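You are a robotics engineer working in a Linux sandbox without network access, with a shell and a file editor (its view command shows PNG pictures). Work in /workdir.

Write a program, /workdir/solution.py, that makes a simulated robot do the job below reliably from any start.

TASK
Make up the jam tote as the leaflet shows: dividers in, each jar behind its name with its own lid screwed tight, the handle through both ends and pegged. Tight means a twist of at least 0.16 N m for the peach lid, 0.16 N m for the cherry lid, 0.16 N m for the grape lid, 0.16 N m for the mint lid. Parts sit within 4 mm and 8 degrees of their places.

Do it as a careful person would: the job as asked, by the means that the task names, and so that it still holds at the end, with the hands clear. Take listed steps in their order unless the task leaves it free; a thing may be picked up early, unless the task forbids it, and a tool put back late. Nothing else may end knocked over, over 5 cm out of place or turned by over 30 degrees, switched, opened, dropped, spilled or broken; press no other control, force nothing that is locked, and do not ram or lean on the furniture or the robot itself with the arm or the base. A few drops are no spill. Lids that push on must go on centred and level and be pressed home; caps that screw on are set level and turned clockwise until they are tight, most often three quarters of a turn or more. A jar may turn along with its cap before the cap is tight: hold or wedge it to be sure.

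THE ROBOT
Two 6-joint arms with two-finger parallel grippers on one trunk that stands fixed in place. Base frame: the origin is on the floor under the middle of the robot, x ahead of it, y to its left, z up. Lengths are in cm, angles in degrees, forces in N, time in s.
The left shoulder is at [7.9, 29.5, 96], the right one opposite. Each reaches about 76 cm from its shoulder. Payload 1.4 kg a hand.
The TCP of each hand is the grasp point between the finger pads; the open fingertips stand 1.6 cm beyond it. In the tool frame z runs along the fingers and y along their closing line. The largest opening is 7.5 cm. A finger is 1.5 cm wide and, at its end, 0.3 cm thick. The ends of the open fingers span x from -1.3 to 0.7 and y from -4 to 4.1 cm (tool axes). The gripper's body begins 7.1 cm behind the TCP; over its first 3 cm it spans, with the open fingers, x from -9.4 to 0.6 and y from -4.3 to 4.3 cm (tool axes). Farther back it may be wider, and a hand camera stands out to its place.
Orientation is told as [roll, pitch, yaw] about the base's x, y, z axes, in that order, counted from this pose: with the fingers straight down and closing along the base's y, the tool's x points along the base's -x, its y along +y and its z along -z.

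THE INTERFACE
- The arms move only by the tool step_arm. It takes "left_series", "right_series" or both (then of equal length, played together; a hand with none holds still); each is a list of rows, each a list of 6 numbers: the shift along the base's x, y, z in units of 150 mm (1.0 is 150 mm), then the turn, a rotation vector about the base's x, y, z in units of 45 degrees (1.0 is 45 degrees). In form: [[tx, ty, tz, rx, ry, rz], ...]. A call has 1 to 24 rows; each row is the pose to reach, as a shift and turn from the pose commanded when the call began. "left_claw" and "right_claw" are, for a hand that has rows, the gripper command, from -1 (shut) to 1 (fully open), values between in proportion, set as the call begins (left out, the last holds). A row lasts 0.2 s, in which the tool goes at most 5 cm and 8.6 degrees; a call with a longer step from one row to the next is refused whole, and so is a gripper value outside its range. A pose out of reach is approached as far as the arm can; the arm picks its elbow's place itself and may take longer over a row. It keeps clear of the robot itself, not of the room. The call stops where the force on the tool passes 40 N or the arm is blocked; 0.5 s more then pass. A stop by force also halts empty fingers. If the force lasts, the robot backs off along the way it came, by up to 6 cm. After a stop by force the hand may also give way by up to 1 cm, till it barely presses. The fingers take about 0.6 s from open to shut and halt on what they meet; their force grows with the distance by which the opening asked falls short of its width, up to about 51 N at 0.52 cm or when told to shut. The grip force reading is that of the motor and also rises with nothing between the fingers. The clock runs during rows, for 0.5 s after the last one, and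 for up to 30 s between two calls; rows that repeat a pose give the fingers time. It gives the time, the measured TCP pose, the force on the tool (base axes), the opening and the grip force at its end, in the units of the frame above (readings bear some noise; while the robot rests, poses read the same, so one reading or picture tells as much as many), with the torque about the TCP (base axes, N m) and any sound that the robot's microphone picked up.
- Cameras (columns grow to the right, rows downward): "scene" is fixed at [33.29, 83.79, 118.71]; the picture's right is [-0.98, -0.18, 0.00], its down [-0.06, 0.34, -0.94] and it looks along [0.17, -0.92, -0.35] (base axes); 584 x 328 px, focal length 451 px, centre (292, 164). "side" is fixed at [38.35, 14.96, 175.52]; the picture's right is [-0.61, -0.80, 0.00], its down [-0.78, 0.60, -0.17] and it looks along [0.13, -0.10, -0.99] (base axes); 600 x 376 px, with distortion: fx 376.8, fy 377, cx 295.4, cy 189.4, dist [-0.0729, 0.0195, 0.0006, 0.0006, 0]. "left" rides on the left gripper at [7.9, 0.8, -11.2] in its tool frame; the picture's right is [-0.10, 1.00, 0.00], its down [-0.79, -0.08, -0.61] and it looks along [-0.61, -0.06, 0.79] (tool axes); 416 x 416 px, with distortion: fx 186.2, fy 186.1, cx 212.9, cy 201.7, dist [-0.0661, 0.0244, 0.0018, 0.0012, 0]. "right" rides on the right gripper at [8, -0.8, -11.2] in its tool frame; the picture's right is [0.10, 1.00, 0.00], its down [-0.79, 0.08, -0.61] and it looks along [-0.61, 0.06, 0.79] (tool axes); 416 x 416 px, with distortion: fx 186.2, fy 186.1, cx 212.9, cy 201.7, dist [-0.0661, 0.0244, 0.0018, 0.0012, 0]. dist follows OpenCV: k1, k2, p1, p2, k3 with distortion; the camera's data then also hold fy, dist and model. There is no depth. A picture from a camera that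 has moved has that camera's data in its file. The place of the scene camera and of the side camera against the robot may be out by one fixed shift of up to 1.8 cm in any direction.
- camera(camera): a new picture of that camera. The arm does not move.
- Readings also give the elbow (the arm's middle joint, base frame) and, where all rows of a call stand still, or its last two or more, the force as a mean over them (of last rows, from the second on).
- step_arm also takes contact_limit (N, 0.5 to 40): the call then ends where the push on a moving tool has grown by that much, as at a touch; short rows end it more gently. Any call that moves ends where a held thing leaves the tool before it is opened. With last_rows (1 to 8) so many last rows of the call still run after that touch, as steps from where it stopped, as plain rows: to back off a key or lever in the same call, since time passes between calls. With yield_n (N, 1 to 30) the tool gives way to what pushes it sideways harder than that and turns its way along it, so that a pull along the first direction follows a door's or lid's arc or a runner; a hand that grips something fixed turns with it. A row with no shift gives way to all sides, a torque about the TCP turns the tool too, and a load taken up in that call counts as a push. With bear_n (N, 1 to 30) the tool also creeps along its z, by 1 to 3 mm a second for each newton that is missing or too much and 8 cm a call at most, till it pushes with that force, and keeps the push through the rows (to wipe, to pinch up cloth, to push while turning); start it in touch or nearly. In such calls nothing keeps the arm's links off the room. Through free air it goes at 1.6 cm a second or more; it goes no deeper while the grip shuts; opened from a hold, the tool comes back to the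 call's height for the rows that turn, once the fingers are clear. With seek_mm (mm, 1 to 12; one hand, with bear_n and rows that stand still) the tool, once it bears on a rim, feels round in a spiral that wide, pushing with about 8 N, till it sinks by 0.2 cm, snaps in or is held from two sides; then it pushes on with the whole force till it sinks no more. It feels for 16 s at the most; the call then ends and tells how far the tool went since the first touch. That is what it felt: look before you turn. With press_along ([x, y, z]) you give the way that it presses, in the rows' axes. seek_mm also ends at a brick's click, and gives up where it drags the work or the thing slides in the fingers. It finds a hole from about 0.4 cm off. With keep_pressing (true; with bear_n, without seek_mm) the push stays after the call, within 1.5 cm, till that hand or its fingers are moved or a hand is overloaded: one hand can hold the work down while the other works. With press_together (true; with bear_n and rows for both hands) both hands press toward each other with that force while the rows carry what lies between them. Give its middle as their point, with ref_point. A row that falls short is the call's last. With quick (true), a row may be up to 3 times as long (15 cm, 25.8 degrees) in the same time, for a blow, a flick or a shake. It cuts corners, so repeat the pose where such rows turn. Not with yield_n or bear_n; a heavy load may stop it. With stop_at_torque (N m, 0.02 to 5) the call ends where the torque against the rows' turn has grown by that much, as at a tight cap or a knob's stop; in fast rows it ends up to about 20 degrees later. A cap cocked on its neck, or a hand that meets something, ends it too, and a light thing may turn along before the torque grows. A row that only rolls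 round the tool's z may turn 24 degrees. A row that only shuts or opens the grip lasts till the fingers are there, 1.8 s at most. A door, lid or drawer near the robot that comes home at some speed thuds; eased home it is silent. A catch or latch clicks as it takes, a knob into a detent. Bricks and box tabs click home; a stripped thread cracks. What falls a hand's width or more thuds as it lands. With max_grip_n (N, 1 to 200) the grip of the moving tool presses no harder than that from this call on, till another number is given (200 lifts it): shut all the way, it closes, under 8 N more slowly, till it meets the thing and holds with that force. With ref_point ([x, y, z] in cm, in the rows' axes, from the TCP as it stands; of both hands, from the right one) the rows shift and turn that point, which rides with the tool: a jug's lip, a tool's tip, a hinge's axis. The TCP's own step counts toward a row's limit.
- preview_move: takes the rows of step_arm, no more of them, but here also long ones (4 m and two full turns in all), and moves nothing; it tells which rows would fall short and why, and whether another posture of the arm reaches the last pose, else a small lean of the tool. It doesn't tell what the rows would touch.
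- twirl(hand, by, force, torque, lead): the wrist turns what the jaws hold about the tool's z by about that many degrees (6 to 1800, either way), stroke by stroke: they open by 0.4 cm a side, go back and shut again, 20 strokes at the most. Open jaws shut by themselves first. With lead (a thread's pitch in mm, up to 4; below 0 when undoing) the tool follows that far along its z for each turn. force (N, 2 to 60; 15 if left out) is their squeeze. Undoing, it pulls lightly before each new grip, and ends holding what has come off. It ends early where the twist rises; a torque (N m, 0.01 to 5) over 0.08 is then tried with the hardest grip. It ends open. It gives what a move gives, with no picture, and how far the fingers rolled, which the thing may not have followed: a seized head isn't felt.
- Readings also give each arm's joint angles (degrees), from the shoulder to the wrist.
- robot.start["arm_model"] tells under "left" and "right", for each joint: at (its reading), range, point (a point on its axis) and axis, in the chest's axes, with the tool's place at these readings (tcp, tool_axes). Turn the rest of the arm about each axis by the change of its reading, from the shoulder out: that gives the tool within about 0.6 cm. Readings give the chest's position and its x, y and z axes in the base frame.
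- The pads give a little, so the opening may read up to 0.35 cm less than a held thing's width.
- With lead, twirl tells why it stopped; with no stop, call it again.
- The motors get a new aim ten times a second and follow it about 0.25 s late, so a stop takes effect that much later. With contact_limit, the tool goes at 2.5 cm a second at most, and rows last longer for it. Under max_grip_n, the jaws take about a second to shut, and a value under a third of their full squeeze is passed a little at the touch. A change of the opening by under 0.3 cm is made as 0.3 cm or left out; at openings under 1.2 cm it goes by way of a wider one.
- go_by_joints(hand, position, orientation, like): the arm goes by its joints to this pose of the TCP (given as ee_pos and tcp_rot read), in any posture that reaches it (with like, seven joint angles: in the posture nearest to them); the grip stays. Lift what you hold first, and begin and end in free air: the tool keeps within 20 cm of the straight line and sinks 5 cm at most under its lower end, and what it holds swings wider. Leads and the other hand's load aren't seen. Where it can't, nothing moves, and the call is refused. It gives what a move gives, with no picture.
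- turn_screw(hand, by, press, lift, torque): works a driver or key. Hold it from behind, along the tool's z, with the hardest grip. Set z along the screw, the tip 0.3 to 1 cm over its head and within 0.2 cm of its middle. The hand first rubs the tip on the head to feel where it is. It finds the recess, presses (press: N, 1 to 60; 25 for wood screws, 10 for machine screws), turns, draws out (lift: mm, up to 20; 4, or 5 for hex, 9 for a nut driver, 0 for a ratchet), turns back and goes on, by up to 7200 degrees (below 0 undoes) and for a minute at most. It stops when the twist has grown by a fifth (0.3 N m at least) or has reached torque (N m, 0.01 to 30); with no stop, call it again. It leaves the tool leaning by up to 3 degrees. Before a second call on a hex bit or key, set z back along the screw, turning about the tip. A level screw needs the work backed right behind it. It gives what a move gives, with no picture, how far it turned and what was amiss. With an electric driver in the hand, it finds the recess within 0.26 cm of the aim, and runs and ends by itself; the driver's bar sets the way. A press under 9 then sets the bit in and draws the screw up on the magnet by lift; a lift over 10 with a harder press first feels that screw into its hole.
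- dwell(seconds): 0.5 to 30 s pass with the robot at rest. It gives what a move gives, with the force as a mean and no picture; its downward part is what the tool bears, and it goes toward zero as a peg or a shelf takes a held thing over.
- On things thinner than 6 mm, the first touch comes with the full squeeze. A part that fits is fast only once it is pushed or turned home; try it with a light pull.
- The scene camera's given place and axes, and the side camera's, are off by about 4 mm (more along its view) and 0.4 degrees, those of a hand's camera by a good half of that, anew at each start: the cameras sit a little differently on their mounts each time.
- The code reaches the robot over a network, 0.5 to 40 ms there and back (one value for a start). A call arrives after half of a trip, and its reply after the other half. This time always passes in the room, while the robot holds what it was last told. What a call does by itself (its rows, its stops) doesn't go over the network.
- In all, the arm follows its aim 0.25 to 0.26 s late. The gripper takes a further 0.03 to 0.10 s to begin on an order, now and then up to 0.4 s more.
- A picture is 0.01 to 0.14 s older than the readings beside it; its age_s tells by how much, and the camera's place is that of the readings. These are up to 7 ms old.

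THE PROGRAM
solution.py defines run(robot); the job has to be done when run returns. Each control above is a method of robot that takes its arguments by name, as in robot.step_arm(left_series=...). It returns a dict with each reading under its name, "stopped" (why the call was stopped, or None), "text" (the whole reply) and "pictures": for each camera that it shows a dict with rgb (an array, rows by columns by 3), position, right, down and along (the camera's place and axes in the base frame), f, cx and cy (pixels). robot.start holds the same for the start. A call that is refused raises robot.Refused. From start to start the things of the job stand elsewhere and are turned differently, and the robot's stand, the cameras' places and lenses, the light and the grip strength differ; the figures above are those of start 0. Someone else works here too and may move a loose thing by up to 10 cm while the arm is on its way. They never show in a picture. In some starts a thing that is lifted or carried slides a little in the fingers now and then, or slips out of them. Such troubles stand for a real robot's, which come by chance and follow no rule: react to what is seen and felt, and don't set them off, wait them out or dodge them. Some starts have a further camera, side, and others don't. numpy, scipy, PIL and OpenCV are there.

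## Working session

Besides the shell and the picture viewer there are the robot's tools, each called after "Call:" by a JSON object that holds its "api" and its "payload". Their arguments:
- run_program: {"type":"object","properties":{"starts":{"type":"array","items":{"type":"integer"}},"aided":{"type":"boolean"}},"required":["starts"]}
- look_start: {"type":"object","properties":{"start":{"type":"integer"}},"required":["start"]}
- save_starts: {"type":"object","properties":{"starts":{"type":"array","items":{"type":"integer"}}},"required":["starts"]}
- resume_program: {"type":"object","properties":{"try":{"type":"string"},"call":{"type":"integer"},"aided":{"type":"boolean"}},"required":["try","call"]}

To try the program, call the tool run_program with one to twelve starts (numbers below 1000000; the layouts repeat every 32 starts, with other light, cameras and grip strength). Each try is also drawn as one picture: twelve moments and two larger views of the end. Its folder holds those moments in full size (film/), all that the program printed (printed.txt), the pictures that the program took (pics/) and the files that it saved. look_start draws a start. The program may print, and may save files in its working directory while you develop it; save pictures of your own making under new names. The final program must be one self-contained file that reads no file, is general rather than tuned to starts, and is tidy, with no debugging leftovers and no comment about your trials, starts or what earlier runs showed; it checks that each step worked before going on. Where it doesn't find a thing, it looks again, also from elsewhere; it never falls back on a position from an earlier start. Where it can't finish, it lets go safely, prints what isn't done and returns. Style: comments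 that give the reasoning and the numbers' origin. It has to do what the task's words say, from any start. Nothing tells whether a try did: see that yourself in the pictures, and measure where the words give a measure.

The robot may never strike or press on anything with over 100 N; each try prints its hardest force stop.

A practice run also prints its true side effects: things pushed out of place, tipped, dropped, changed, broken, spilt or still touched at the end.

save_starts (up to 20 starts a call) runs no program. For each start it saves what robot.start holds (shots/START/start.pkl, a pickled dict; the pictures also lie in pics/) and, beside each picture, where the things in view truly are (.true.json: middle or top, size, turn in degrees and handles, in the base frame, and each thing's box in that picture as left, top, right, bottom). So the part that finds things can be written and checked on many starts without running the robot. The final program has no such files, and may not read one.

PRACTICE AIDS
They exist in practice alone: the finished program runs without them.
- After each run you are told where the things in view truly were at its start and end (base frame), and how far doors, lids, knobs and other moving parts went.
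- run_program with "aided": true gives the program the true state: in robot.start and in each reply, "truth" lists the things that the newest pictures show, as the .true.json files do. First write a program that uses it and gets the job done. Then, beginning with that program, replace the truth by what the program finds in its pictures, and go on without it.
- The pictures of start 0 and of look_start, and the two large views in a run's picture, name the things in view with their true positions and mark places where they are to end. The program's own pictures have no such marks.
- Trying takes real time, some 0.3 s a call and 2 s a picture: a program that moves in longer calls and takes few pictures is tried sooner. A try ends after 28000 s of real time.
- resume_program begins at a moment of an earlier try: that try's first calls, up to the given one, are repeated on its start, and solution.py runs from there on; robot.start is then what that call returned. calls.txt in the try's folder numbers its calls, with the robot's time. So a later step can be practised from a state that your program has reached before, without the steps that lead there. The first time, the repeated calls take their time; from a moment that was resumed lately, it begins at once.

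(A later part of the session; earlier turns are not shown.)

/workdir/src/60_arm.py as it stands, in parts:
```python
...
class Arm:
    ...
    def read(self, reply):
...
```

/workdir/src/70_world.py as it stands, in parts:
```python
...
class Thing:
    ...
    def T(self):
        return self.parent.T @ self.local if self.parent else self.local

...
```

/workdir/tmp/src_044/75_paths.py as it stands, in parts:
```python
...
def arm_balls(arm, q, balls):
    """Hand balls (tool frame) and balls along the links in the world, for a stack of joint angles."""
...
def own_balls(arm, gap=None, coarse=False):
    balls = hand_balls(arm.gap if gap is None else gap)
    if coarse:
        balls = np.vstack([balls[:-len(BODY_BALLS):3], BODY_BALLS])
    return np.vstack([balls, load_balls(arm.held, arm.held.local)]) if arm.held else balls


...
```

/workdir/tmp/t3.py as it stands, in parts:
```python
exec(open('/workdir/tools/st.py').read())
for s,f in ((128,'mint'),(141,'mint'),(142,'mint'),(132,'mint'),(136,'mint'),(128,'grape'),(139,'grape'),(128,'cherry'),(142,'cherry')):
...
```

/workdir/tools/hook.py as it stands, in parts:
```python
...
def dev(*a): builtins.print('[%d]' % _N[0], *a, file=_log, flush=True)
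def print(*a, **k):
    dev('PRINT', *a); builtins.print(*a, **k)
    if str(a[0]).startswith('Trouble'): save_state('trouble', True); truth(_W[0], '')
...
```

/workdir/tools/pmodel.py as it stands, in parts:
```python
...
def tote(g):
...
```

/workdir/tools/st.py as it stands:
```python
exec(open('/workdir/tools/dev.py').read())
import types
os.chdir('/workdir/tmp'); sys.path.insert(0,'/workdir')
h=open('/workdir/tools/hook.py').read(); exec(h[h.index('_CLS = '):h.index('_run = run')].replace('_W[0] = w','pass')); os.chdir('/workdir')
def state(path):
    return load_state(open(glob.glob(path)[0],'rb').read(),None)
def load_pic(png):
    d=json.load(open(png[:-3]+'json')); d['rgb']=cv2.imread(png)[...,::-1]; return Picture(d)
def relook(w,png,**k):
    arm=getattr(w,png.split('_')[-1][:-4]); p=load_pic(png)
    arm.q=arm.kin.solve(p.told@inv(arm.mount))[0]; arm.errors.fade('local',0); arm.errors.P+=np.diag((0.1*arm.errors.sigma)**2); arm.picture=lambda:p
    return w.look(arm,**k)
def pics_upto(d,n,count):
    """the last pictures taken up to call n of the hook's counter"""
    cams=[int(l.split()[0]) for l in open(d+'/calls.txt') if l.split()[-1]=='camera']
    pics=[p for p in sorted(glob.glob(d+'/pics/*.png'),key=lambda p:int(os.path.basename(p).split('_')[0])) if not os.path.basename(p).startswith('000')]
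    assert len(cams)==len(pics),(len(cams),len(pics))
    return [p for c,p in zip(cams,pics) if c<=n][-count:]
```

View /workdir/tmp/m.png

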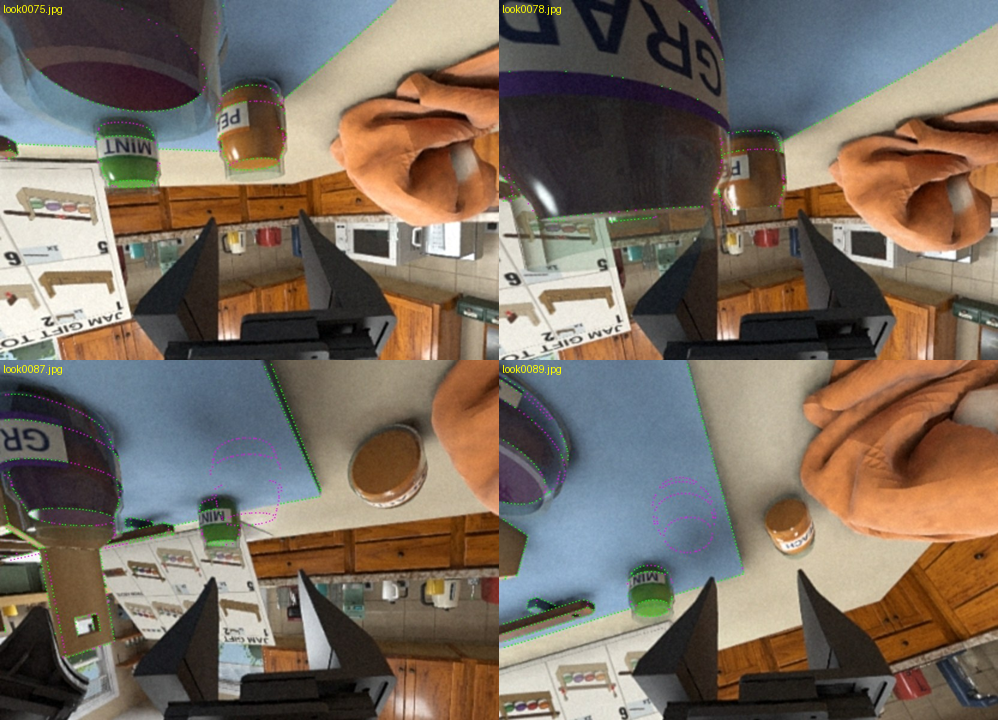

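```bash
cd /workdir && tail -n 38 runs/046_start205/dev.txt | grep -v "TRUTH\|STATE" | cut -c1-260; echo; grep -n "PRINT" -B7 runs/046_start211/dev.txt | grep -v "TRUTH\|STATE" | cut -c1-200 | head -16
```

```text
[919] sits [0.03 0.05 0.1 ]
[923] look True 0.6s l 0.88/682 [ 0.02 -0.01 -0.  ] r 0.86/1377 [-0.01  0.01  0.  ] | tote 0.88/849 [ 0.01  0.01 -0.   -0.02 -0.05 -0.03] | peg 0.89/42 [ 0.05  0.05 -0.19  0.1  -0.14 -0.11]
[925] look True 0.5s l 0.88/685 [-0.01 -0.01  0.02] r 0.87/1371 [0.   0.01 0.  ] | tote 0.88/841 [ 0.   -0.    0.   -0.02 -0.03 -0.04] | peg 0.87/43 [ 0.02  0.01 -0.   -0.06 -0.14 -0.06]
[925] verify peg [ 0.02 -0.    0.01] 0.24848089172023236 (0.8720274922903688, 43)
[927] travel calls 2 0.0s right at [-10.58  -8.76   7.27] course 80 tilt 44 q [ 25. -53.  85.  30. -37. -45.] err [-0.02  0.13  0.06]
[928] look True 0.2s r 0.85/827 [-0.02  0.03 -0.03] | peg 0.95/28 [ 0.01  0.03  0.   -0.03 -0.02  0.  ]
[931] look True 0.2s r 0.80/586 [ 0.03  0.   -0.03] | peg 0.86/27 [ 0.   -0.01  0.    0.   -0.01  0.  ]
[935] settle calls 4 0.0s (True, array([-0.03, -0.01, -0.07,  0.08,  0.08,  0.01]))
[938] pick calls 13 0.8s right peg gap 1.13
[939] travel calls 1 0.1s right at [ -0.42 -12.82  18.85] course 75 tilt 51 q [ 15. -45.  47.  58. -45. -47.] err [-0.07  0.19  0.1 ]
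[940] look True 0.3s r 0.89/658 [0.02 0.04 0.06] | tote 0.91/207 [-0.01 -0.02 -0.    0.01 -0.01  0.02] | handle 0.88/64 [-0.02 -0.02 -0.    0.01  0.04 -0.  ] | peg 0.78/32 [0.   0.03 0.14 0.42 0.63 0.09]
[942] travel calls 2 0.0s left at [ 1.2  -3.41 18.11] course 17 tilt 36 q [-28. -45.  45.  53.  -9. -47.] err [-0.12 -0.01  0.02]
[946] look True 0.6s r 0.87/699 [ 0.01 -0.01 -0.04] l 0.83/1313 [ 0.02 -0.03  0.09] | tote 0.84/795 [-0.01  0.01 -0.    0.    0.05 -0.01] | handle 0.91/313 [-0.   -0.   -0.01 -0.01  0.13 -0.02] | peg 0.71/53 [ 0.01 -0.03 -0.03 -0.05 -0.32 -0.04]
[948] settle calls 2 0.0s (True, array([-0.05, -0.04,  0.15, -0.36, -0.13,  0.97]))
[949] dipped [-0.13 -0.    0.01  0.05  1.17 -1.03] 0.75
[949] set_in calls 7 0.6s 
[950] press_home calls 1 0.0s (np.True_, array([0.05, 0.02, 0.1 , 0.22, 0.04, 0.13]))
[952] look True 0.6s r 0.85/627 [-0.03  0.02 -0.02] l 0.82/1276 [ 0.   -0.01 -0.  ] | tote 0.82/745 [ 0.    0.01 -0.    0.01  0.02  0.01] | handle 0.90/297 [-0.01 -0.09 -0.   -0.04  0.08 -0.06] | peg 0.72/34 [-0.04  0.02 -0.03  0.28 -0.25 -0.04]
[952] sits [-0.05  0.01  0.06]
[954] TEXT ['heard: thud']
[956] look True 1.7s r 0.87/658 [-0.04  0.04 -0.03] l 0.82/1311 [-0.01  0.01 -0.02] | tote 0.84/767 [0.   0.01 0.   0.   0.05 0.04] | peg 0.20/47 [-0.    0.31  0.02  0.01  0.23  0.09]
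[957] look True 0.6s r 0.87/656 [-0.    0.    0.05] | peg 0.36/23 [-0.02 -0.01 -0.02  0.04  0.11 -0.02]
[959] look True 1.8s r 0.87/649 [ 0.01 -0.    0.02] l 0.83/1290 [ 0.   -0.02 -0.  ] | tote 0.85/744 [-0.    0.03 -0.    0.02  0.01  0.03] | peg 0.21/48 [ 0.01  0.02 -0.01  0.03 -0.09  0.03]
[960] look True 0.6s r 0.86/639 [0.02 0.   0.04] | peg 0.35/25 [-0.02 -0.01 -0.01  0.02  0.09 -0.03]
[960] verify peg [ 0.01 -0.    0.19] 0.30177742353012094 (0.35169071617473163, 25)
[961] travel calls 1 0.0s left at [ 1.07  7.42 15.01] course -3 tilt 44 q [-15. -59.  79.  24.   5. -20.] err [ 0.03 -0.23  0.14]
[962] look True 0.4s l 0.83/1121 [ 0.02 -0.    0.  ] | tote 0.85/386 [ 0.03 -0.02  0.01  0.    0.01  0.03] | handle 0.92/277 [ 0.09  0.06 -0.02  0.02  0.15 -0.1 ] | peach lid 0.79/74 [ 0.03 -0.02 -0.    0.05  0.04  0.03] | cherry lid 0.77/74 [ 0.02 -0.03 -0.  
[962] review ('handle', (0.9218743560641138, 277), array([ 0.09,  0.36, 10.56])) ('peach lid', (0.7888708610112015, 74), array([0.08, 8.  , 4.89])) ('cherry lid', (0.7745451270914991, 74), array([0.09, 2.66, 4.89])) ('peg', (0.7395777416116716, 38), array([ 0.
[963] travel calls 1 0.0s right at [-2.97 -1.63 14.1 ] course 37 tilt 45 q [ 34. -47.  62.  31.  -6.   1.] err [0.01 0.18 0.36]
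[964] look True 0.5s r 0.85/1560 [ 0.02 -0.02  0.03] | tote 0.84/679 [ 0.   -0.05  0.   -0.05 -0.07  0.12] | handle 0.98/245 [ 0.01 -0.1   0.01  0.07  0.18  0.18] | grape lid 0.82/67 [ 0.01 -0.03  0.02 -0.12  0.05  0.12] | mint lid 0.72/85 [ 0.02 -0.03  0.02  
[964] review ('handle', (0.9812327095148343, 245), array([ 0.11,  0.29, 10.57])) ('grape lid', (0.8218695440502958, 67), array([-0.13, -2.86,  4.91])) ('mint lid', (0.7172495971367798, 85), array([ 0.26, -8.12,  4.91])) ('peg', (0.48219549250886384, 36), array
[965] travel calls 1 0.1s left at [-23.   25.6  26.2] course -10 tilt 15 q [  4. -96.  88.  81.   5.  14.] err [ 0.05 -0.16 -0.11]
[967] travel calls 2 0.2s right at [-23.  -38.4  26.2] course 10 tilt 15 q [ -6. -93.  86.  84.  -5. -15.] err [ 0.1   0.19 -0.02]
[967] PRINT The tote is made up.

196-[376] felt [-0.15  0.05  0.05  0.16  0.49 -0.01] 0.6000000000000005
197-[376] set_in calls 7 2.1s 
198-[377] press_home calls 1 0.0s (np.True_, array([-0.15,  0.03,  0.08,  0.12,  0.32, -0.06]))
199-[379] TEXT ['right hand out of reach, approached as far as the arm can: row 4 (row 4: the arm would meet the other arm; short by 1.0 cm and 0.0 degrees)']
200-[381] look True 0.5s l 0.70/689 [ 0.07  0.07 -0.02] r 0.82/1309 [ 0.01 -0.14 -0.12] | mint jar 0.00/0 [-0.06  0.02  0.03 -0.09  0.1  -0.03] | mint lid 0.48/115 [-0.08  0.01  0.02 -0.27  0.84 -0.03
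202-[385] travel TROUBLE no free way for the right arm
203:[385] PRINT Trouble (screw the mint lid tight): no free way for the right arm
206-[387] travel TROUBLE no free way for the right arm
207-[387] recover TROUBLE no free way for the right arm
208:[387] PRINT Trouble (screw the mint lid tight): no free way for the right arm
211-[389] travel TROUBLE no free way for the right arm
212-[389] recover TROUBLE no free way for the right arm
213:[389] PRINT Trouble (screw the mint lid tight): no free way for the right arm
216-[391] travel TROUBLE no free way for the right arm
217-[391] recover TROUBLE no free way for the right arm
218:[391] PRINT Trouble (screw the mint lid tight): no free way for the right arm
```

```bash
cd /workdir && python3 - <<'EOF'
import cv2,numpy as np
ims=[cv2.imread('runs/046_start205/look%04d.jpg'%n) for n in (946,952,956)]
print([i.shape for i in ims])
cv2.imwrite('tmp/m.png',np.vstack([np.hstack([i[130:560,200:680],i[20:450,832+150:832+680]]) for i in ims]))
EOF
grep -E "^\[(95[0-6])\]" runs/046_start205/moves.txt | cut -c1-330;  grep -E "^\[(37[7-9]|38[0-7])\]" runs/046_start211/moves.txt | cut -c1-330; grep -E "^\[(36[0-9]|37[0-2])\] travel" runs/046_start211/dev.txt | cut -c1-200
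```

```text
[(600, 1664, 3), (600, 1664, 3), (600, 1664, 3)]
[950] r q [ 14.8 -44.5  56.8  47.4 -44.4 -46.9] asked [-0.13 -0.36  0.79 -0.49 -0.29 -1.58] first [-0.08 -0.23  0.5  -0.31 -0.19 -1.  ] miss [-0.08  0.15 -0.4   0.29 -0.3  -0.09] j - xyz miss [0.05 0.01 0.09] F [ 3.6  0.4 -0.4]
[954] r q [ 14.7 -46.   51.1  54.2 -44.4 -47.1] asked [-0.03 -1.43 -5.57  7.01 -0.01 -0.03] first [-0.01 -0.38 -1.03  1.42 -0.   -0.01] miss [-0.06  0.02 -0.32  0.06  0.05 -0.1 ] j - xyz miss [ 0.14 -0.03  0.15] F [-0.8 -0.3 -0.7]
[377] r q [ 31.5 -32.5  45.8  67.9  45.   91.1] asked [-0.01 -0.03  0.35 -0.7   0.4  -0.06] first [-0.01 -0.03  0.35 -0.7   0.4  -0.06] miss [ 0.03 -0.1  -0.12  0.54 -0.26  0.15] j - xyz miss [-0.14  0.03  0.08] F [ 2.6  2.3 -0.6]
[379] r q [ 32.6 -33.   42.6  72.3  45.6  92.5] asked [ 1.7  -1.68 -5.01  8.41  0.06  2.42] first [ 0.36 -0.45 -0.87  1.69  0.02  0.51] miss [-0.55  1.11  1.85 -3.61  0.26 -1.01] j - xyz miss [ 0.44 -0.39 -1.66] F [ 0.2 -0.3 -1.5]
[383] r q [ 32.5 -34.5  40.5  75.9  45.6  92.4] asked [-0.02 -1.03 -2.67  3.66 -0.   -0.04] first [-0.01 -0.45 -0.98  1.42 -0.   -0.01] miss [-0.12 -0.43  0.58 -0.11 -0.05 -0.08] j - xyz miss [-0.09 -0.16  0.09] F [-0.2  0.1 -1.5]
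[385] r q [ 31.6 -30.6  28.5  82.6  45.6  91. ] asked [ -0.93   3.89 -11.83   6.99  -0.04  -1.33] first [-0.26  0.87 -2.88  1.74 -0.01 -0.38] miss [ 0.03 -0.07  0.06 -0.38  0.05 -0.01] j - xyz miss [0.11 0.09 0.04] F [-3.3 -1.9 -0.5]
[386] r q [ 31.4 -29.5  25.   84.5  45.6  90.7] asked [-0.25  1.62 -4.34  2.47 -0.01 -0.36] first [-0.25  1.62 -4.34  2.47 -0.01 -0.36] miss [ 0.05 -0.47  0.83 -0.54  0.02  0.05] j - xyz miss [-0.03  0.02  0.04] F [-3.1 -2.9  0. ]
[387] r q [ 31.4 -29.3  24.7  85.   45.5  90.7] asked [0. 0. 0. 0. 0. 0.] first [0. 0. 0. 0. 0. 0.] miss [-0.03  0.22 -0.29  0.46 -0.08  0.05] j - xyz miss [-0.08 -0.06 -0.08] F [-3.5 -2.4 -0.8]
[364] travel calls 1 0.0s left at [-23.   36.   26.2] course -10 tilt 15 q [  5. -97.  89.  80.   4.  13.] err [ 0.11  0.07 -0.09]
[366] travel calls 2 1.5s right at [-0.71 -5.7  10.19] course -55 tilt 45 q [ 33. -32.  38.  76.  44.  92.] err [ 0.02 -0.06  0.18]
[369] travel calls 2 0.0s left at [-15.04   6.69  19.11] course -102 tilt 50 q [-28. -74.  89.  42.  44.  67.] err [-0.08  0.02  0.1 ]
```

View /workdir/tmp/m.png

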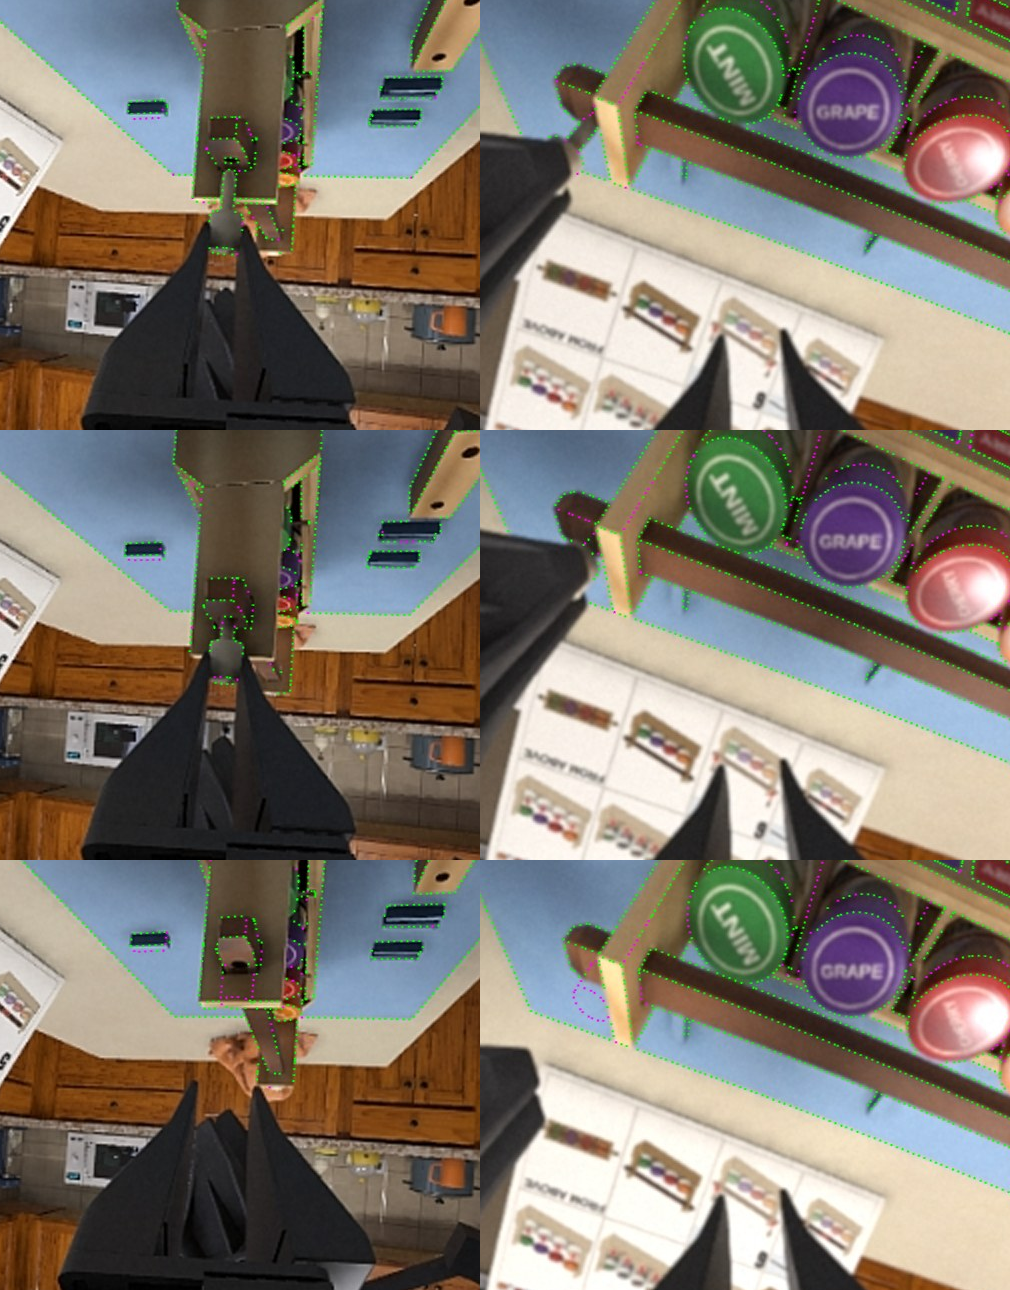

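```bash
cd /workdir
for f in runs/04[46]_start*/dev.txt; do echo -n "$(echo $f | cut -c6-17) "; grep "verify peg" $f | sed -E 's/.*verify peg (\[[^]]*\]) ([0-9]+\.[0-9])[0-9]* \(([0-9]\.[0-9]{1,2})[0-9]*, ([0-9]+)\)/\1 \3\/\4/' | tr '\n' ' '; grep "review" $f | sed -E "s/.*'peg', \(([0-9]\.[0-9]{1,2})[0-9]*, ([0-9]+)\).*/R \1\/\2/" | tr '\n' ' '; echo; done | grep "/.*/.*/"; grep -n "grape lid on" runs/046_start204/dev.txt | head -2 | cut -c1-100; grep -n "STOPPED" runs/046_start20[14]/dev.txt | grep -v blocked | cut -c1-220
```

```text
046_start200 [-0.02 -0.01  0.02] 0.76/38 [-0.04  0.01 -0.  ] 0.84/41 R 0.76/23 R 0.62/42 
046_start201 [-0.03 -0.01  0.04] 0.83/22 [ 0.01 -0.01  0.06] 0.69/51 R 0.79/39 R 0.66/30 
046_start202 [0.   0.   0.02] 0.79/54 [ 0.01  0.01 -0.37] 0.88/15 [-0.    0.02 -0.03] 0.80/19 R 0.73/40 R 0.87/27 
046_start204 [ 0.01 -0.02 -0.  ] 0.70/43 [-0.    0.01  0.02] 0.80/17 R 0.72/32 R 0.58/30 
046_start205 [ 0.02 -0.    0.01] 0.87/43 [ 0.01 -0.    0.19] 0.35/25 R 0.73/38 R 0.48/36 
046_start206 [0.01 0.01 0.01] 0.77/34 [0.01 0.02 0.06] 0.42/33 R 0.61/34 R 0.61/22 
046_start207 [-0.01 -0.01  0.06] 0.73/38 [ 0.  0. -0.] 0.92/19 R 0.90/15 R 0.89/25 
046_start208 [-0.    0.    0.04] 0.77/45 [ 0.   -0.    0.02] 0.75/29 R 0.60/40 R 0.71/7 
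046_start209 [-0.03 -0.01  0.02] 0.69/45 [0.01 0.   0.03] 0.73/25 R 0.81/25 R 0.76/34 
046_start210 [-0.02  0.01 -0.  ] 0.82/45 [ 0.03 -0.   -0.01] 0.71/49 R 0.65/31 R 0.50/29 
335:[602] PRINT Trouble (set the grape lid on): the grape lid does not go in
366:[643] PRINT Trouble (set the grape lid on): the grape lid does not go in
runs/046_start201/dev.txt:76:[128] STOPPED stopped in row 1 (left hand): the force on the tool passed its limit at 40 N (the readings are from after the stop); the commanded pose is now the measured one
runs/046_start201/dev.txt:77:[130] STOPPED stopped in row 1 (left hand): the held thing left the tool; the commanded pose is now the measured one
runs/046_start201/dev.txt:105:[171] STOPPED stopped in row 6 (right hand): the held thing left the tool; the commanded pose is now the measured one
runs/046_start204/dev.txt:282:[514] STOPPED stopped in row 1 (right hand): the force on the tool passed its limit at 64 N (the readings are from after the stop); the commanded pose is now the measured one
```

```bash
cd /workdir && awk '/pick calls.*grape lid/{p=1} p' runs/046_start204/dev.txt | grep -v "TRUTH\|STATE" | head -24 | sed -E 's/\| tote [^|]*//' | cut -c1-250
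```

```text
[565] pick calls 9 1.9s right grape lid gap 4.40
[566] travel calls 1 0.3s right at [-0.75 -2.91 10.42] course 40 tilt 25 q [ 20. -45.  57.  51.  -7. -18.] err [0.09 0.21 0.07]
[567] look True 1.2s r 0.82/1511 [ 0.05 -0.    0.04] | grape jar 0.27/35 [-0.02 -0.04 -0.    0.03 -0.02  0.02] | grape lid 0.90/58 [ 0.12  0.04  0.    0.01 -0.29  0.16]
[570] look True 2.4s r 0.80/1591 [-0.03 -0.05 -0.01] l 0.82/911 [ 0.  0. -0.] | grape jar 0.38/59 [-0.    0.02 -0.    0.01 -0.02  0.09] | grape lid 0.84/83 [-0.05 -0.07  0.   -0.11 -0.09 -0.03]
[574] settle calls 4 0.0s (True, array([0.06, 0.01, 0.01, 0.09, 0.09, 0.5 ]))
[575] dipped [-0.1   0.09  0.5  -0.24  0.3  -0.57] 0.6000000000000005
[577] felt [ 0.19  0.05  0.67  0.21 -0.28 -0.02] 0.6000000000000005
[578] felt [ 0.2  -0.02  0.66  0.22 -0.14 -0.18] 0.6000000000000005
[581] look True 2.2s r 0.79/1593 [-0.03  0.06 -0.1 ] l 0.82/913 [ 0. -0.  0.] | grape jar 0.36/59 [-0.01 -0.01 -0.   -0.01  0.01 -0.01] | grape lid 0.79/89 [-0.03  0.06 -0.1   0.09  0.11  0.05]
[581] settle calls 0 0.0s (True, array([-0.  ,  0.01, -0.1 ,  0.12,  0.13,  0.01]))
[582] dipped [-0.09  0.06  0.42 -0.37  0.54  0.25] 0.6000000000000005
[583] felt [ 0.03  0.07  0.56  0.31 -0.03 -0.13] 0.6000000000000005
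[584] felt [ 0.03 -0.    0.56  0.11 -0.07 -0.11] 0.6000000000000005
[587] look True 2.1s r 0.81/1608 [ 0.02 -0.01 -0.04] l 0.82/916 [0. 0. 0.] | grape jar 0.37/61 [ 0.01 -0.01 -0.    0.    0.   -0.01] | grape lid 0.78/88 [ 0.01  0.   -0.03  0.33  0.11  0.04]
[589] settle calls 2 0.0s (True, array([ 0.06, -0.03, -0.01, -0.16, -0.21,  0.57]))
[590] dipped [-0.04  0.05  0.43  0.    0.7  -0.39] 0.6000000000000005
[591] felt [ 0.02  0.04  0.56  0.08 -0.24 -0.18] 0.6000000000000005
[592] felt [ 0.02 -0.    0.57  0.08 -0.24 -0.2 ] 0.6000000000000005
[595] look True 2.1s r 0.78/1596 [-0.01  0.01 -0.04] l 0.83/907 [ 0.  0. -0.] | grape jar 0.38/59 [ 0.01  0.01 -0.   -0.01  0.    0.04] | grape lid 0.81/87 [-0.01  0.02 -0.05  0.01 -0.27  0.02]
[599] settle calls 4 0.0s (True, array([-0.01, -0.05, -0.04,  0.79,  0.31, -2.7 ]))
[600] dipped [ 0.04  0.07  0.41 -0.97  0.32  2.92] 0.6000000000000005
[601] felt [ 0.04 -0.03  0.56  0.29 -0.13 -0.09] 0.6000000000000005
[602] felt [ 0.03 -0.1   0.57 -0.17  0.01 -0.21] 0.6000000000000005
[602] set_in TROUBLE the grape lid does not go in
```

```bash
cd /workdir && awk '/pick calls.*grape lid/{p=1} p' runs/046_start204/dev.txt | grep -E "dipped|felt|PRINT|press_home|put_down" | tail -n 12 | cut -c1-120; grep -B8 -A6 "64 N" runs/046_start204/dev.txt | sed -E 's/\| tote [^|]*//' | cut -c1-170; python3 - <<'EOF'
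import cv2,numpy as np,glob
fs=sorted(glob.glob('/workdir/runs/046_start204/look0*.jpg'))
i=cv2.imread('/workdir/runs/046_start204/look0570.jpg')
cv2.imwrite('/workdir/tmp/m.png',cv2.resize(np.hstack([i[180:520,250:620],i[60:400,832+200:832+570]]),None,fx=1.8,fy=1.8,interpolation=cv2.INTER_CUBIC))
EOF
```

```text
[788] PRINT Trouble (set the grape lid on): the grape lid does not go in
[802] dipped [ 0.07  0.03  0.56 -0.08  0.13 -0.31] 0.6000000000000005
[803] felt [ 0.18  0.01  0.68  0.25 -0.5  -0.38] 0.6000000000000005
[804] felt [-0.07 -0.05  0.21  0.02  0.21 -0.27] 0.6000000000000005
[805] press_home calls 1 0.0s (np.True_, array([-0.1 , -0.03,  0.07,  0.04,  0.19, -0.15]))
[930] dipped [-0.17  0.02 -0.01 -0.77  0.65  1.24] 0.6000000000000005
[932] press_home calls 2 0.0s (np.True_, array([-0.23, -0.03, -0.14, -0.27,  0.6 , -0.07]))
[1125] dipped [-0.19  0.06 -0.04 -0.36  0.82  0.13] 0.75
[1126] press_home calls 1 0.0s (np.True_, array([ 0.09,  0.05, -0.1 ,  0.08, -0.16,  0.09]))
[1152] dipped [-0.22  0.07 -0.2   0.02  1.77 -0.15] 0.75
[1153] press_home calls 1 0.0s (np.True_, array([ 0.01,  0.06,  0.09,  0.21, -0.08,  0.07]))
[1167] PRINT The tote is made up.
[502] look True 1.7s l 0.83/878 [-0.   -0.02  0.02] r 0.78/1285 [-0.   -0.04 -0.02] | mint jar 0.00/0 [-0.1   0.08  0.   -0.02  0.   -0.06] | mint lid 0.45/95 [-0.1   0.0
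[502] stroke total 300 + 11 z 4.28 [-0.09  0.09] (0.44737757278147233, 95) None
[504] settle calls 2 0.0s (True, array([ 0.04, -0.05,  0.05, -0.5 , -0.38, -0.28]))
[506] TEXT ['right hand out of reach, approached as far as the arm can: row 6 (row 6: the arm would meet the other arm; short by 0.4 cm and 2.0 degrees)']
[511] look True 1.7s l 0.84/869 [-0.  0. -0.] r 0.78/1272 [-0.01 -0.04 -0.04] | mint jar 0.00/0 [ 0.11  0.11 -0.   -0.01  0.03  0.04] | mint lid 0.43/89 [ 0.12  0.11 -0. 
[511] stroke total 300 + 23 z 4.30 [0.12 0.12] (0.427776379198791, 89) None
[511] settle calls 0 0.0s (True, array([ 0.  ,  0.02,  0.01,  0.05, -0.03, -0.15]))
[513] TEXT ['right hand out of reach, approached as far as the arm can: row 6 (row 6: the arm would meet the other arm; short by 0.3 cm and 2.0 degrees)']
[514] STOPPED stopped in row 1 (right hand): the force on the tool passed its limit at 64 N (the readings are from after the stop); the commanded pose is now the measured
[518] look True 1.5s l 0.82/875 [-0.02 -0.02 -0.  ] r 0.79/1275 [ 0.02  0.02 -0.02] | mint jar 0.00/0 [ 0.17  0.14  0.   -0.04  0.    0.09] | mint lid 0.41/90 [ 0.17  0.1
[518] stroke total 300 + 34 z 4.31 [0.17 0.14] (0.4061511582114887, 90) None
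[520] settle calls 2 0.0s (True, array([-0.12, -0.06, -0.03, -0.1 ,  0.09,  0.19]))
[522] TEXT ['right hand out of reach, approached as far as the arm can: row 6 (row 6: the arm would meet the other arm; short by 0.4 cm and 2.0 degrees)']
[527] look True 1.5s l 0.83/872 [-0.01 -0.    0.  ] r 0.77/1283 [-0.01 -0.04 -0.04] | mint jar 0.00/0 [-0.12  0.05  0.   -0.03 -0.01 -0.07] | mint lid 0.43/91 [-0.12  0.0
[527] stroke total 300 + 46 z 4.28 [-0.12  0.07] (0.4288593138574255, 91) None
```

View /workdir/tmp/m.png

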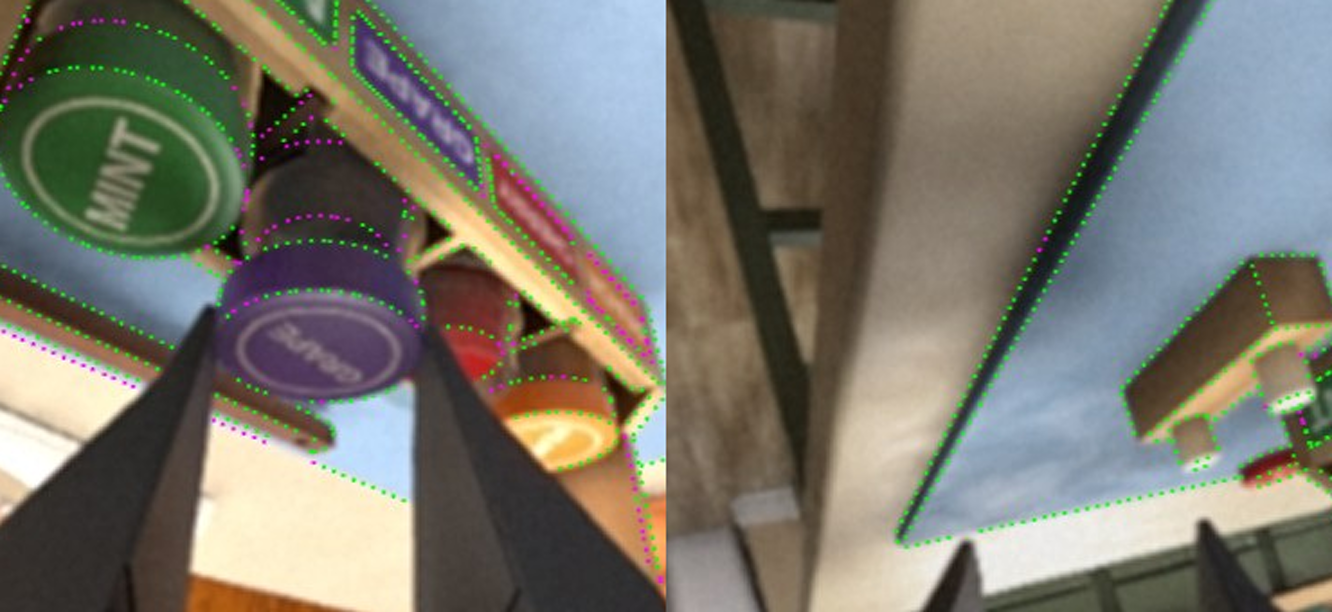

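```bash
cd /workdir && cat > tmp/t2.py <<'EOF'
exec(open('/workdir/tools/st.py').read())
for f in sorted(glob.glob('runs/046_start204/state_0*'.replace('runs','/workdir/runs'))):
    n=int(f.split('state_')[1][:4])
    if 130<n<830:
        w=state(f); j=w.jars['grape']
        if j.parent is w.tote: print(n,f.split('_')[-1][:-4], j.local[:3,3].round(2), np.sqrt(np.diag(j.cov))[:3].round(3), np.round(j.support,2), w.tote.T[:2,3].round(2))
EOF
OMP_NUM_THREADS=1 python3 tmp/t2.py; grep -E "^\[(12[0-9]|13[0-2])\]" runs/046_start201/dev.txt | grep -v "TRUTH\|STATE" | cut -c1-180; awk '/pick calls.*grape lid/{p=1} p' runs/046_start204/dev.txt | grep -E "^\[80[0-9]|^\[81[0-9]" | sed -E 's/\| tote [^|]*//' | grep look | cut -c60-260 | head -4; for f in runs/04[46]_start*/dev.txt; do awk '/pick calls/{n=$7" "$8; c=0} /felt/{c++} /set_in calls/{if(c>1) printf "%s:%d ", n, c}' $f; done
```

```text
154 put-the-grape-jar-behind-its-name [-0.07 -2.56  0.6 ] [0.15 0.15 0.02] [ 0.52 57.  ] [-0.09 -0.01]
180 put-the-cherry-jar-behind-its-name [-0.12 -2.65  0.6 ] [0.03 0.03 0.02] [  0.5 103. ] [-0.14 -0.07]
204 set-the-peach-lid-on [-0.11 -2.67  0.6 ] [0.03 0.03 0.01] [ 0.72 28.  ] [-0.15 -0.06]
332 screw-the-peach-lid-tight [-0.12 -2.68  0.62] [0.03 0.03 0.01] [0. 0.] [-0.12  0.02]
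357 set-the-mint-lid-on [-0.15 -2.66  0.61] [0.03 0.03 0.01] [ 0.54 82.  ] [-0.15 -0.01]
556 screw-the-mint-lid-tight [-0.22 -2.66  0.59] [0.04 0.04 0.01] [ 0.16 83.  ] [-0.15  0.03]
602 trouble [-0.2  -2.68  0.58] [0.09 0.09 0.02] [ 0.38 59.  ] [-0.19  0.02]
643 trouble [-0.18 -2.68  0.58] [0.09 0.09 0.02] [ 0.28 64.  ] [-0.17  0.04]
693 trouble [-0.17 -2.65  0.59] [0.1  0.09 0.02] [ 0.32 67.  ] [-0.16  0.03]
743 trouble [-0.17 -2.68  0.59] [0.09 0.1  0.03] [ 0.23 49.  ] [-0.17  0.04]
788 trouble [-0.17 -2.62  0.58] [0.1  0.1  0.03] [ 0.27 53.  ] [-0.15  0.06]
809 set-the-grape-lid-on [-0.14 -2.55  0.58] [0.15 0.15 0.04] [0. 0.] [-0.14  0.05]
[121] look True 0.7s l 0.74/979 [-0.06 -0.04 -0.06] r 0.85/1452 [ 0.02 -0.02 -0.01] | tote 0.80/1147 [-0.01  0.02  0.01 -0.07  0.06 -0.04] | mint jar 0.71/107 [-0.01  0.05 -0.05  0
[121] verify mint jar [-0.04 -0.06 -0.02] 0.2464986459235637 (0.7098419700728549, 107)
[123] travel calls 1 0.6s left at [-3.62 17.24  9.24] course -20 tilt 50 q [-20. -63. 104.  -3.   1.  -2.] err [-0.05  0.1  -0.04]
[124] look True 0.3s l 0.76/1127 [0.05 0.06 0.05] | grape jar 0.71/111 [ 0.01  0.02  0.   -0.04 -0.03 -0.  ]
[127] look True 0.3s l 0.72/940 [-0.04 -0.03 -0.02] | grape jar 0.62/82 [ 0.01  0.   -0.   -0.02 -0.01 -0.  ]
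[127] settle calls 0 0.0s (True, array([-0.03, -0.01, -0.13, -0.02, -0.13, -0.01]))
[128] STOPPED stopped in row 1 (left hand): the force on the tool passed its limit at 40 N (the readings are from after the stop); the commanded pose is now the measured one
[130] STOPPED stopped in row 1 (left hand): the held thing left the tool; the commanded pose is now the measured one
[130] pick TROUBLE the grape jar slipped out
[130] PRINT Trouble (put the grape jar behind its name): the grape jar slipped out
39 [-0.06  0.05 -0.11] | grape jar 0.00/0 [0.04 0.01 0.01 0.06 0.11 0.  ] | grape lid 0.69/109 [ 0.08  0.05 -0.01  1.    0.54 -0.01]

/1052 [-0.01  0.03  0.01] | grape jar 0.00/0 [-0.02 -0.02 -0.01  0.07  0.3  -0.04] | grape lid 0.77/90 [ 0.01 -0.03  0.04  0.15  0.43 -0.04]
grape lid:2 divider gap:2 peach lid:3 cherry lid:4 mint lid:2 divider gap:6 peg gap:5 mint lid:2 grape lid:2 cherry lid:2 mint lid:2 divider gap:4 mint lid:2 cherry lid:3 mint lid:4 divider gap:2 grape lid:42 peach lid:2 mint lid:2 
```

```bash
cd /workdir
grep -c "other arm" runs/04[4-6]_start*/dev.txt | grep -v ":0"; cat > tmp/t2.py <<'EOF'
exec(open('/workdir/tools/st.py').read())
import re
def last_q(d,n):
    q={}
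    for l in open(d+'/moves.txt'):
        m=re.match(r'\[(\d+)\] (\w) q \[([^\]]*)\]',l)
        if int(m[1])<=n: q[m[2]]=np.array(m[3].split(),float)
    return q
for d in sorted(glob.glob('/workdir/runs/04[46]_start*')):
    ns=[int(re.match(r'\[(\d+)',l)[1]) for l in open(d+'/dev.txt') if 'meet the other' in l]
    for n in ns[:2]:
        w=state(sorted(glob.glob(d+'/state_*'))[2]); q=last_q(d,n)
        A,ra=arm_balls(w.left,q['l'],own_balls(w.left,5,True)); B,rb=arm_balls(w.right,q['r'],own_balls(w.right,5,True))
        D=cdist(A[0],B[0])-ra[:,None]-rb; i,j=np.unravel_index(D.argmin(),D.shape)
        print(d[-3:],n,'gap %.1f'%D.min(), i-len(ra), j-len(rb), A[0,i].round(),B[0,j].round(), q['l'],q['r'])
EOF
OMP_NUM_THREADS=1 python3 tmp/t2.py
```

```text
runs/046_start204/dev.txt:6
runs/046_start209/dev.txt:1
runs/046_start210/dev.txt:3
runs/046_start211/dev.txt:1
204 497 gap 5.4 -1 -7 [-24.   1.  27.] [-15.  -4.  34.] [-55.4 -55.8  96.7  -4.2  -1.4  12.9] [ 26.6 -30.   43.3  73.2  43.7  87.4]
204 506 gap 5.3 -1 -7 [-24.   1.  27.] [-15.  -4.  34.] [-55.4 -55.8  96.7  -4.2  -1.4  12.9] [ 26.8 -30.4  43.9  72.7  43.7  87.1]
209 372 gap 4.7 -1 -7 [-25.  -1.  27.] [-18.  -3.  37.] [-59.8 -55.4  75.4  64.1 -49.2 -73.4] [ 29.7 -37.3  51.9  64.6  53.   80.9]
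210 527 gap 5.9 -101 -87 [-9. -7.  9.] [-3. -9.  9.] [-51.7 -47.5  69.1  45.2 -11.3  79.5] [ 12.8 -25.2  40.9  59.3 -55.1 -70.1]
210 536 gap 5.6 -95 -82 [-9. -7. 10.] [-4. -9. 12.] [-51.7 -47.5  69.1  45.2 -11.3  79.5] [ 13.2 -26.1  41.9  59.1 -53.9 -70.4]
211 379 gap 3.9 -82 -3 [-13.   6.  25.] [-6.  1. 24.] [-27.8 -74.   89.3  42.1  43.9  67. ] [ 32.6 -33.   42.6  72.3  45.6  92.5]
```

```bash
cd /workdir && awk '/STATE peg-the-handles-left/{p=1} p' runs/046_start202/dev.txt | grep -v "TRUTH\|STATE" | sed -E 's/\| tote [^|]*//; s/\| handle [^|]*//; s/ q \[.*//' | cut -c1-190 | head -44; grep -B4 -A12 "PRINT.*mint lid does" runs/046_start200/dev.txt | grep -v "TRUTH\|STATE" | sed -E 's/\| mint jar [^|]*//; s/ q \[.*//' | cut -c1-190 | head -14
```

```text
[901] travel calls 1 0.1s right at [-10.5   -8.77   7.31] course -90 tilt 36
[902] look True 0.3s r 0.82/1465 [ 0.02 -0.02 -0.04] | peg 0.68/15 [-0.02 -0.07 -0.    0.   -0.   -0.  ]
[905] look True 0.3s r 0.83/1340 [-0.07  0.02 -0.02] | peg 0.66/16 [-0.01 -0.   -0.   -0.   -0.   -0.  ]
[907] settle calls 2 0.0s (True, array([-0.09, -0.06, -0.03, -0.23,  0.23, -0.32]))
[910] pick calls 10 0.9s right peg gap 1.10
[911] travel calls 1 0.1s right at [ -0.27 -12.87  18.84] course -100 tilt 41
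[912] look True 0.2s r 0.86/703 [ 0.03 -0.02 -0.04] | peg 0.84/6 [ 0.02  0.02 -0.04 -0.81 -0.16 -0.1 ]
[913] travel calls 1 0.0s left at [-8.04 -4.24 17.28] course 7 tilt 50
[917] look True 0.6s r 0.83/690 [-0.04  0.04  0.01] l 0.82/1307 [ 0.   -0.03  0.02] | peg 0.66/25 [-0.08 -0.01  0.03  0.81 -0.49 -0.05]
[919] settle calls 2 0.0s (True, array([ 0.03,  0.05, -0.11, -0.86,  0.11, -2.25]))
[921] look True 0.6s r 0.84/695 [ 0.04 -0.   -0.02] l 0.84/1295 [-0.  0. -0.] | peg 0.72/18 [0.04 0.01 0.03 0.47 0.04 0.01]
[921] settle calls 0 0.0s (True, array([-0.01,  0.01, -0.14, -1.32,  0.06, -2.26]))
[922] dipped [-0.1   0.04  0.15  1.74  1.31  2.53] 0.75
[922] set_in calls 9 1.2s 
[923] press_home calls 1 0.0s (np.True_, array([-0.04,  0.07,  0.04,  0.22,  0.02, -0.06]))
[925] look True 0.6s r 0.83/728 [-0.1  -0.03 -0.18] l 0.82/1285 [ 0.01  0.01 -0.01] | peg 0.55/9 [-0.11 -0.02 -0.19 -0.7   0.24  0.09]
[925] PRINT Trouble (peg the handle's right end): the peg does not show in the hand
[927] travel calls 1 0.0s left at [-4.7   1.56 15.17] course -12 tilt 49
[928] look True 0.3s l 0.81/1492 [-0.09 -0.1  -0.09] 
[930] look True 0.6s l 0.82/1482 [ 0.  0. -0.] r 0.82/741 [ 0.01  0.   -0.02] 
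[930] verify handle [ 0.03 -0.08 -0.08] 0.32696236868229195 (0.8518373142077852, 332)
[930] recover calls 5 1.2s 
[933] travel calls 3 0.2s right at [ -0.29 -13.    18.8 ] course -100 tilt 41
[934] look True 0.3s r 0.84/674 [0.02 0.03 0.01] | peg 0.85/7 [ 0.03  0.04  0.02 -0.07  0.12 -0.  ]
[935] travel calls 1 0.0s left at [-5.88 -2.49 16.61] course -0 tilt 42
[939] look True 0.6s r 0.85/700 [-0.03 -0.01  0.01] l 0.85/1406 [ 0.    0.   -0.01] | peg 0.74/20 [-0.08 -0.09  0.01 -0.18  0.53  0.08]
[941] settle calls 2 0.0s (True, array([-0.06,  0.05,  0.08, -0.28, -0.26,  0.04]))
[942] dipped [-0.12 -0.04 -0.24  0.28  1.44 -0.11] 0.75
[942] set_in calls 7 0.7s 
[943] press_home calls 1 0.0s (np.True_, array([ 0.07, -0.07,  0.01,  0.18,  0.4 , -0.2 ]))
[945] look True 0.6s r 0.83/732 [-0.06 -0.02 -0.11] l 0.84/1401 [-0.01  0.01  0.  ] | peg 0.74/14 [-0.07 -0.02 -0.11 -0.46  0.04  0.01]
[945] sits [-0.02 -0.04 -0.1 ]
[949] look True 0.6s r 0.85/666 [ 0.03 -0.   -0.03] l 0.85/1298 [-0.01 -0.01 -0.01] | peg 0.76/15 [ 0.   -0.06 -0.51 -0.25  0.57  0.08]
[951] look True 0.6s r 0.85/667 [-0.02  0.01 -0.01] l 0.85/1277 [ 0.01 -0.    0.  ] | peg 0.89/15 [ 0.01 -0.01 -0.07 -0.07  0.06  0.03]
[951] verify peg [ 0.01  0.01 -0.37] 0.5209533400153026 (0.8867793989320638, 15)
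[951] PRINT Trouble (peg the handle's right end): the peg does not sit in its place
[952] travel calls 1 0.0s left at [-2.79  2.32 14.86] course -7 tilt 45
[953] look True 0.3s l 0.83/1540 [0.04 0.02 0.05] 
[955] look True 0.7s l 0.82/1548 [0.01 0.02 0.  ] r 0.82/655 [0.01 0.01 0.  ] 
[955] verify handle [ 0.07 -0.19 -0.08] 0.6638056499122441 (0.8443934799012991, 361)
[955] recover calls 4 1.2s 
[957] travel calls 1 0.0s right at [ -0.09 -12.71  18.66] course -90 tilt 35
[958] look True 0.2s r 0.82/637 [-0.05 -0.03 -0.06] | peg 0.88/9 [ 0.09  0.03 -0.02 -0.17  0.51 -0.  ]
[959] travel calls 1 0.0s left at [-22.2  40.8  26.2] course -10 tilt 15
[405] travel calls 1 0.0s right at [ -0.94 -18.47  10.15] course 8 tilt 46
[407] look True 0.5s l 0.86/874 [-0.01  0.01  0.  ] r 0.83/916 [ 0.02  0.01 -0.02] | mint lid 0.49/107 [-0.03 -0.    0.01 -0.24 -0.03 -0.05]
[413] look True 1.6s l 0.76/1019 [-0.03  0.   -0.04] r 0.85/772 [ 0.   -0.02  0.01] | mint lid 0.17/40 [-0.01 -0.04  0.01  0.   -0.03 -0.04]
[415] look True 1.7s l 0.76/1026 [0.03 0.   0.01] r 0.83/780 [-0.02  0.01 -0.02] | mint lid 0.15/38 [-0.02 -0.03  0.01  0.04 -0.03 -0.04]
[415] PRINT Trouble (screw the mint lid tight): the mint lid does not show on its jar
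[417] travel calls 1 0.0s left at [-1.98  0.56 12.2 ] course -9 tilt 45
[418] look True 0.3s l 0.80/1602 [ 0.01 -0.01  0.04] | tote 0.81/1038 [ 0.02 -0.04 -0.01 -0.1  -0.15  0.01]
[418] recover calls 3 0.8s 
[419] travel calls 1 0.0s left at [-20.9   37.55  26.2 ] course -12 tilt 15
[420] travel calls 1 0.4s right at [-0.83 -4.49 12.08] course 34 tilt 29
[421] look True 0.2s r 0.77/1547 [0.03 0.02 0.01]
[422] travel calls 1 0.1s right at [-23.14 -26.41  26.2 ] course 8 tilt 15
[423] travel calls 1 0.0s left at [-1.91 -5.22 12.81] course -50 tilt 55
[424] look True 0.2s l 0.86/1052 [ 0.03 -0.02  0.04] | tote 0.89/436 [-0.02  0.05  0.01 -0.02  0.13  0.07]
```

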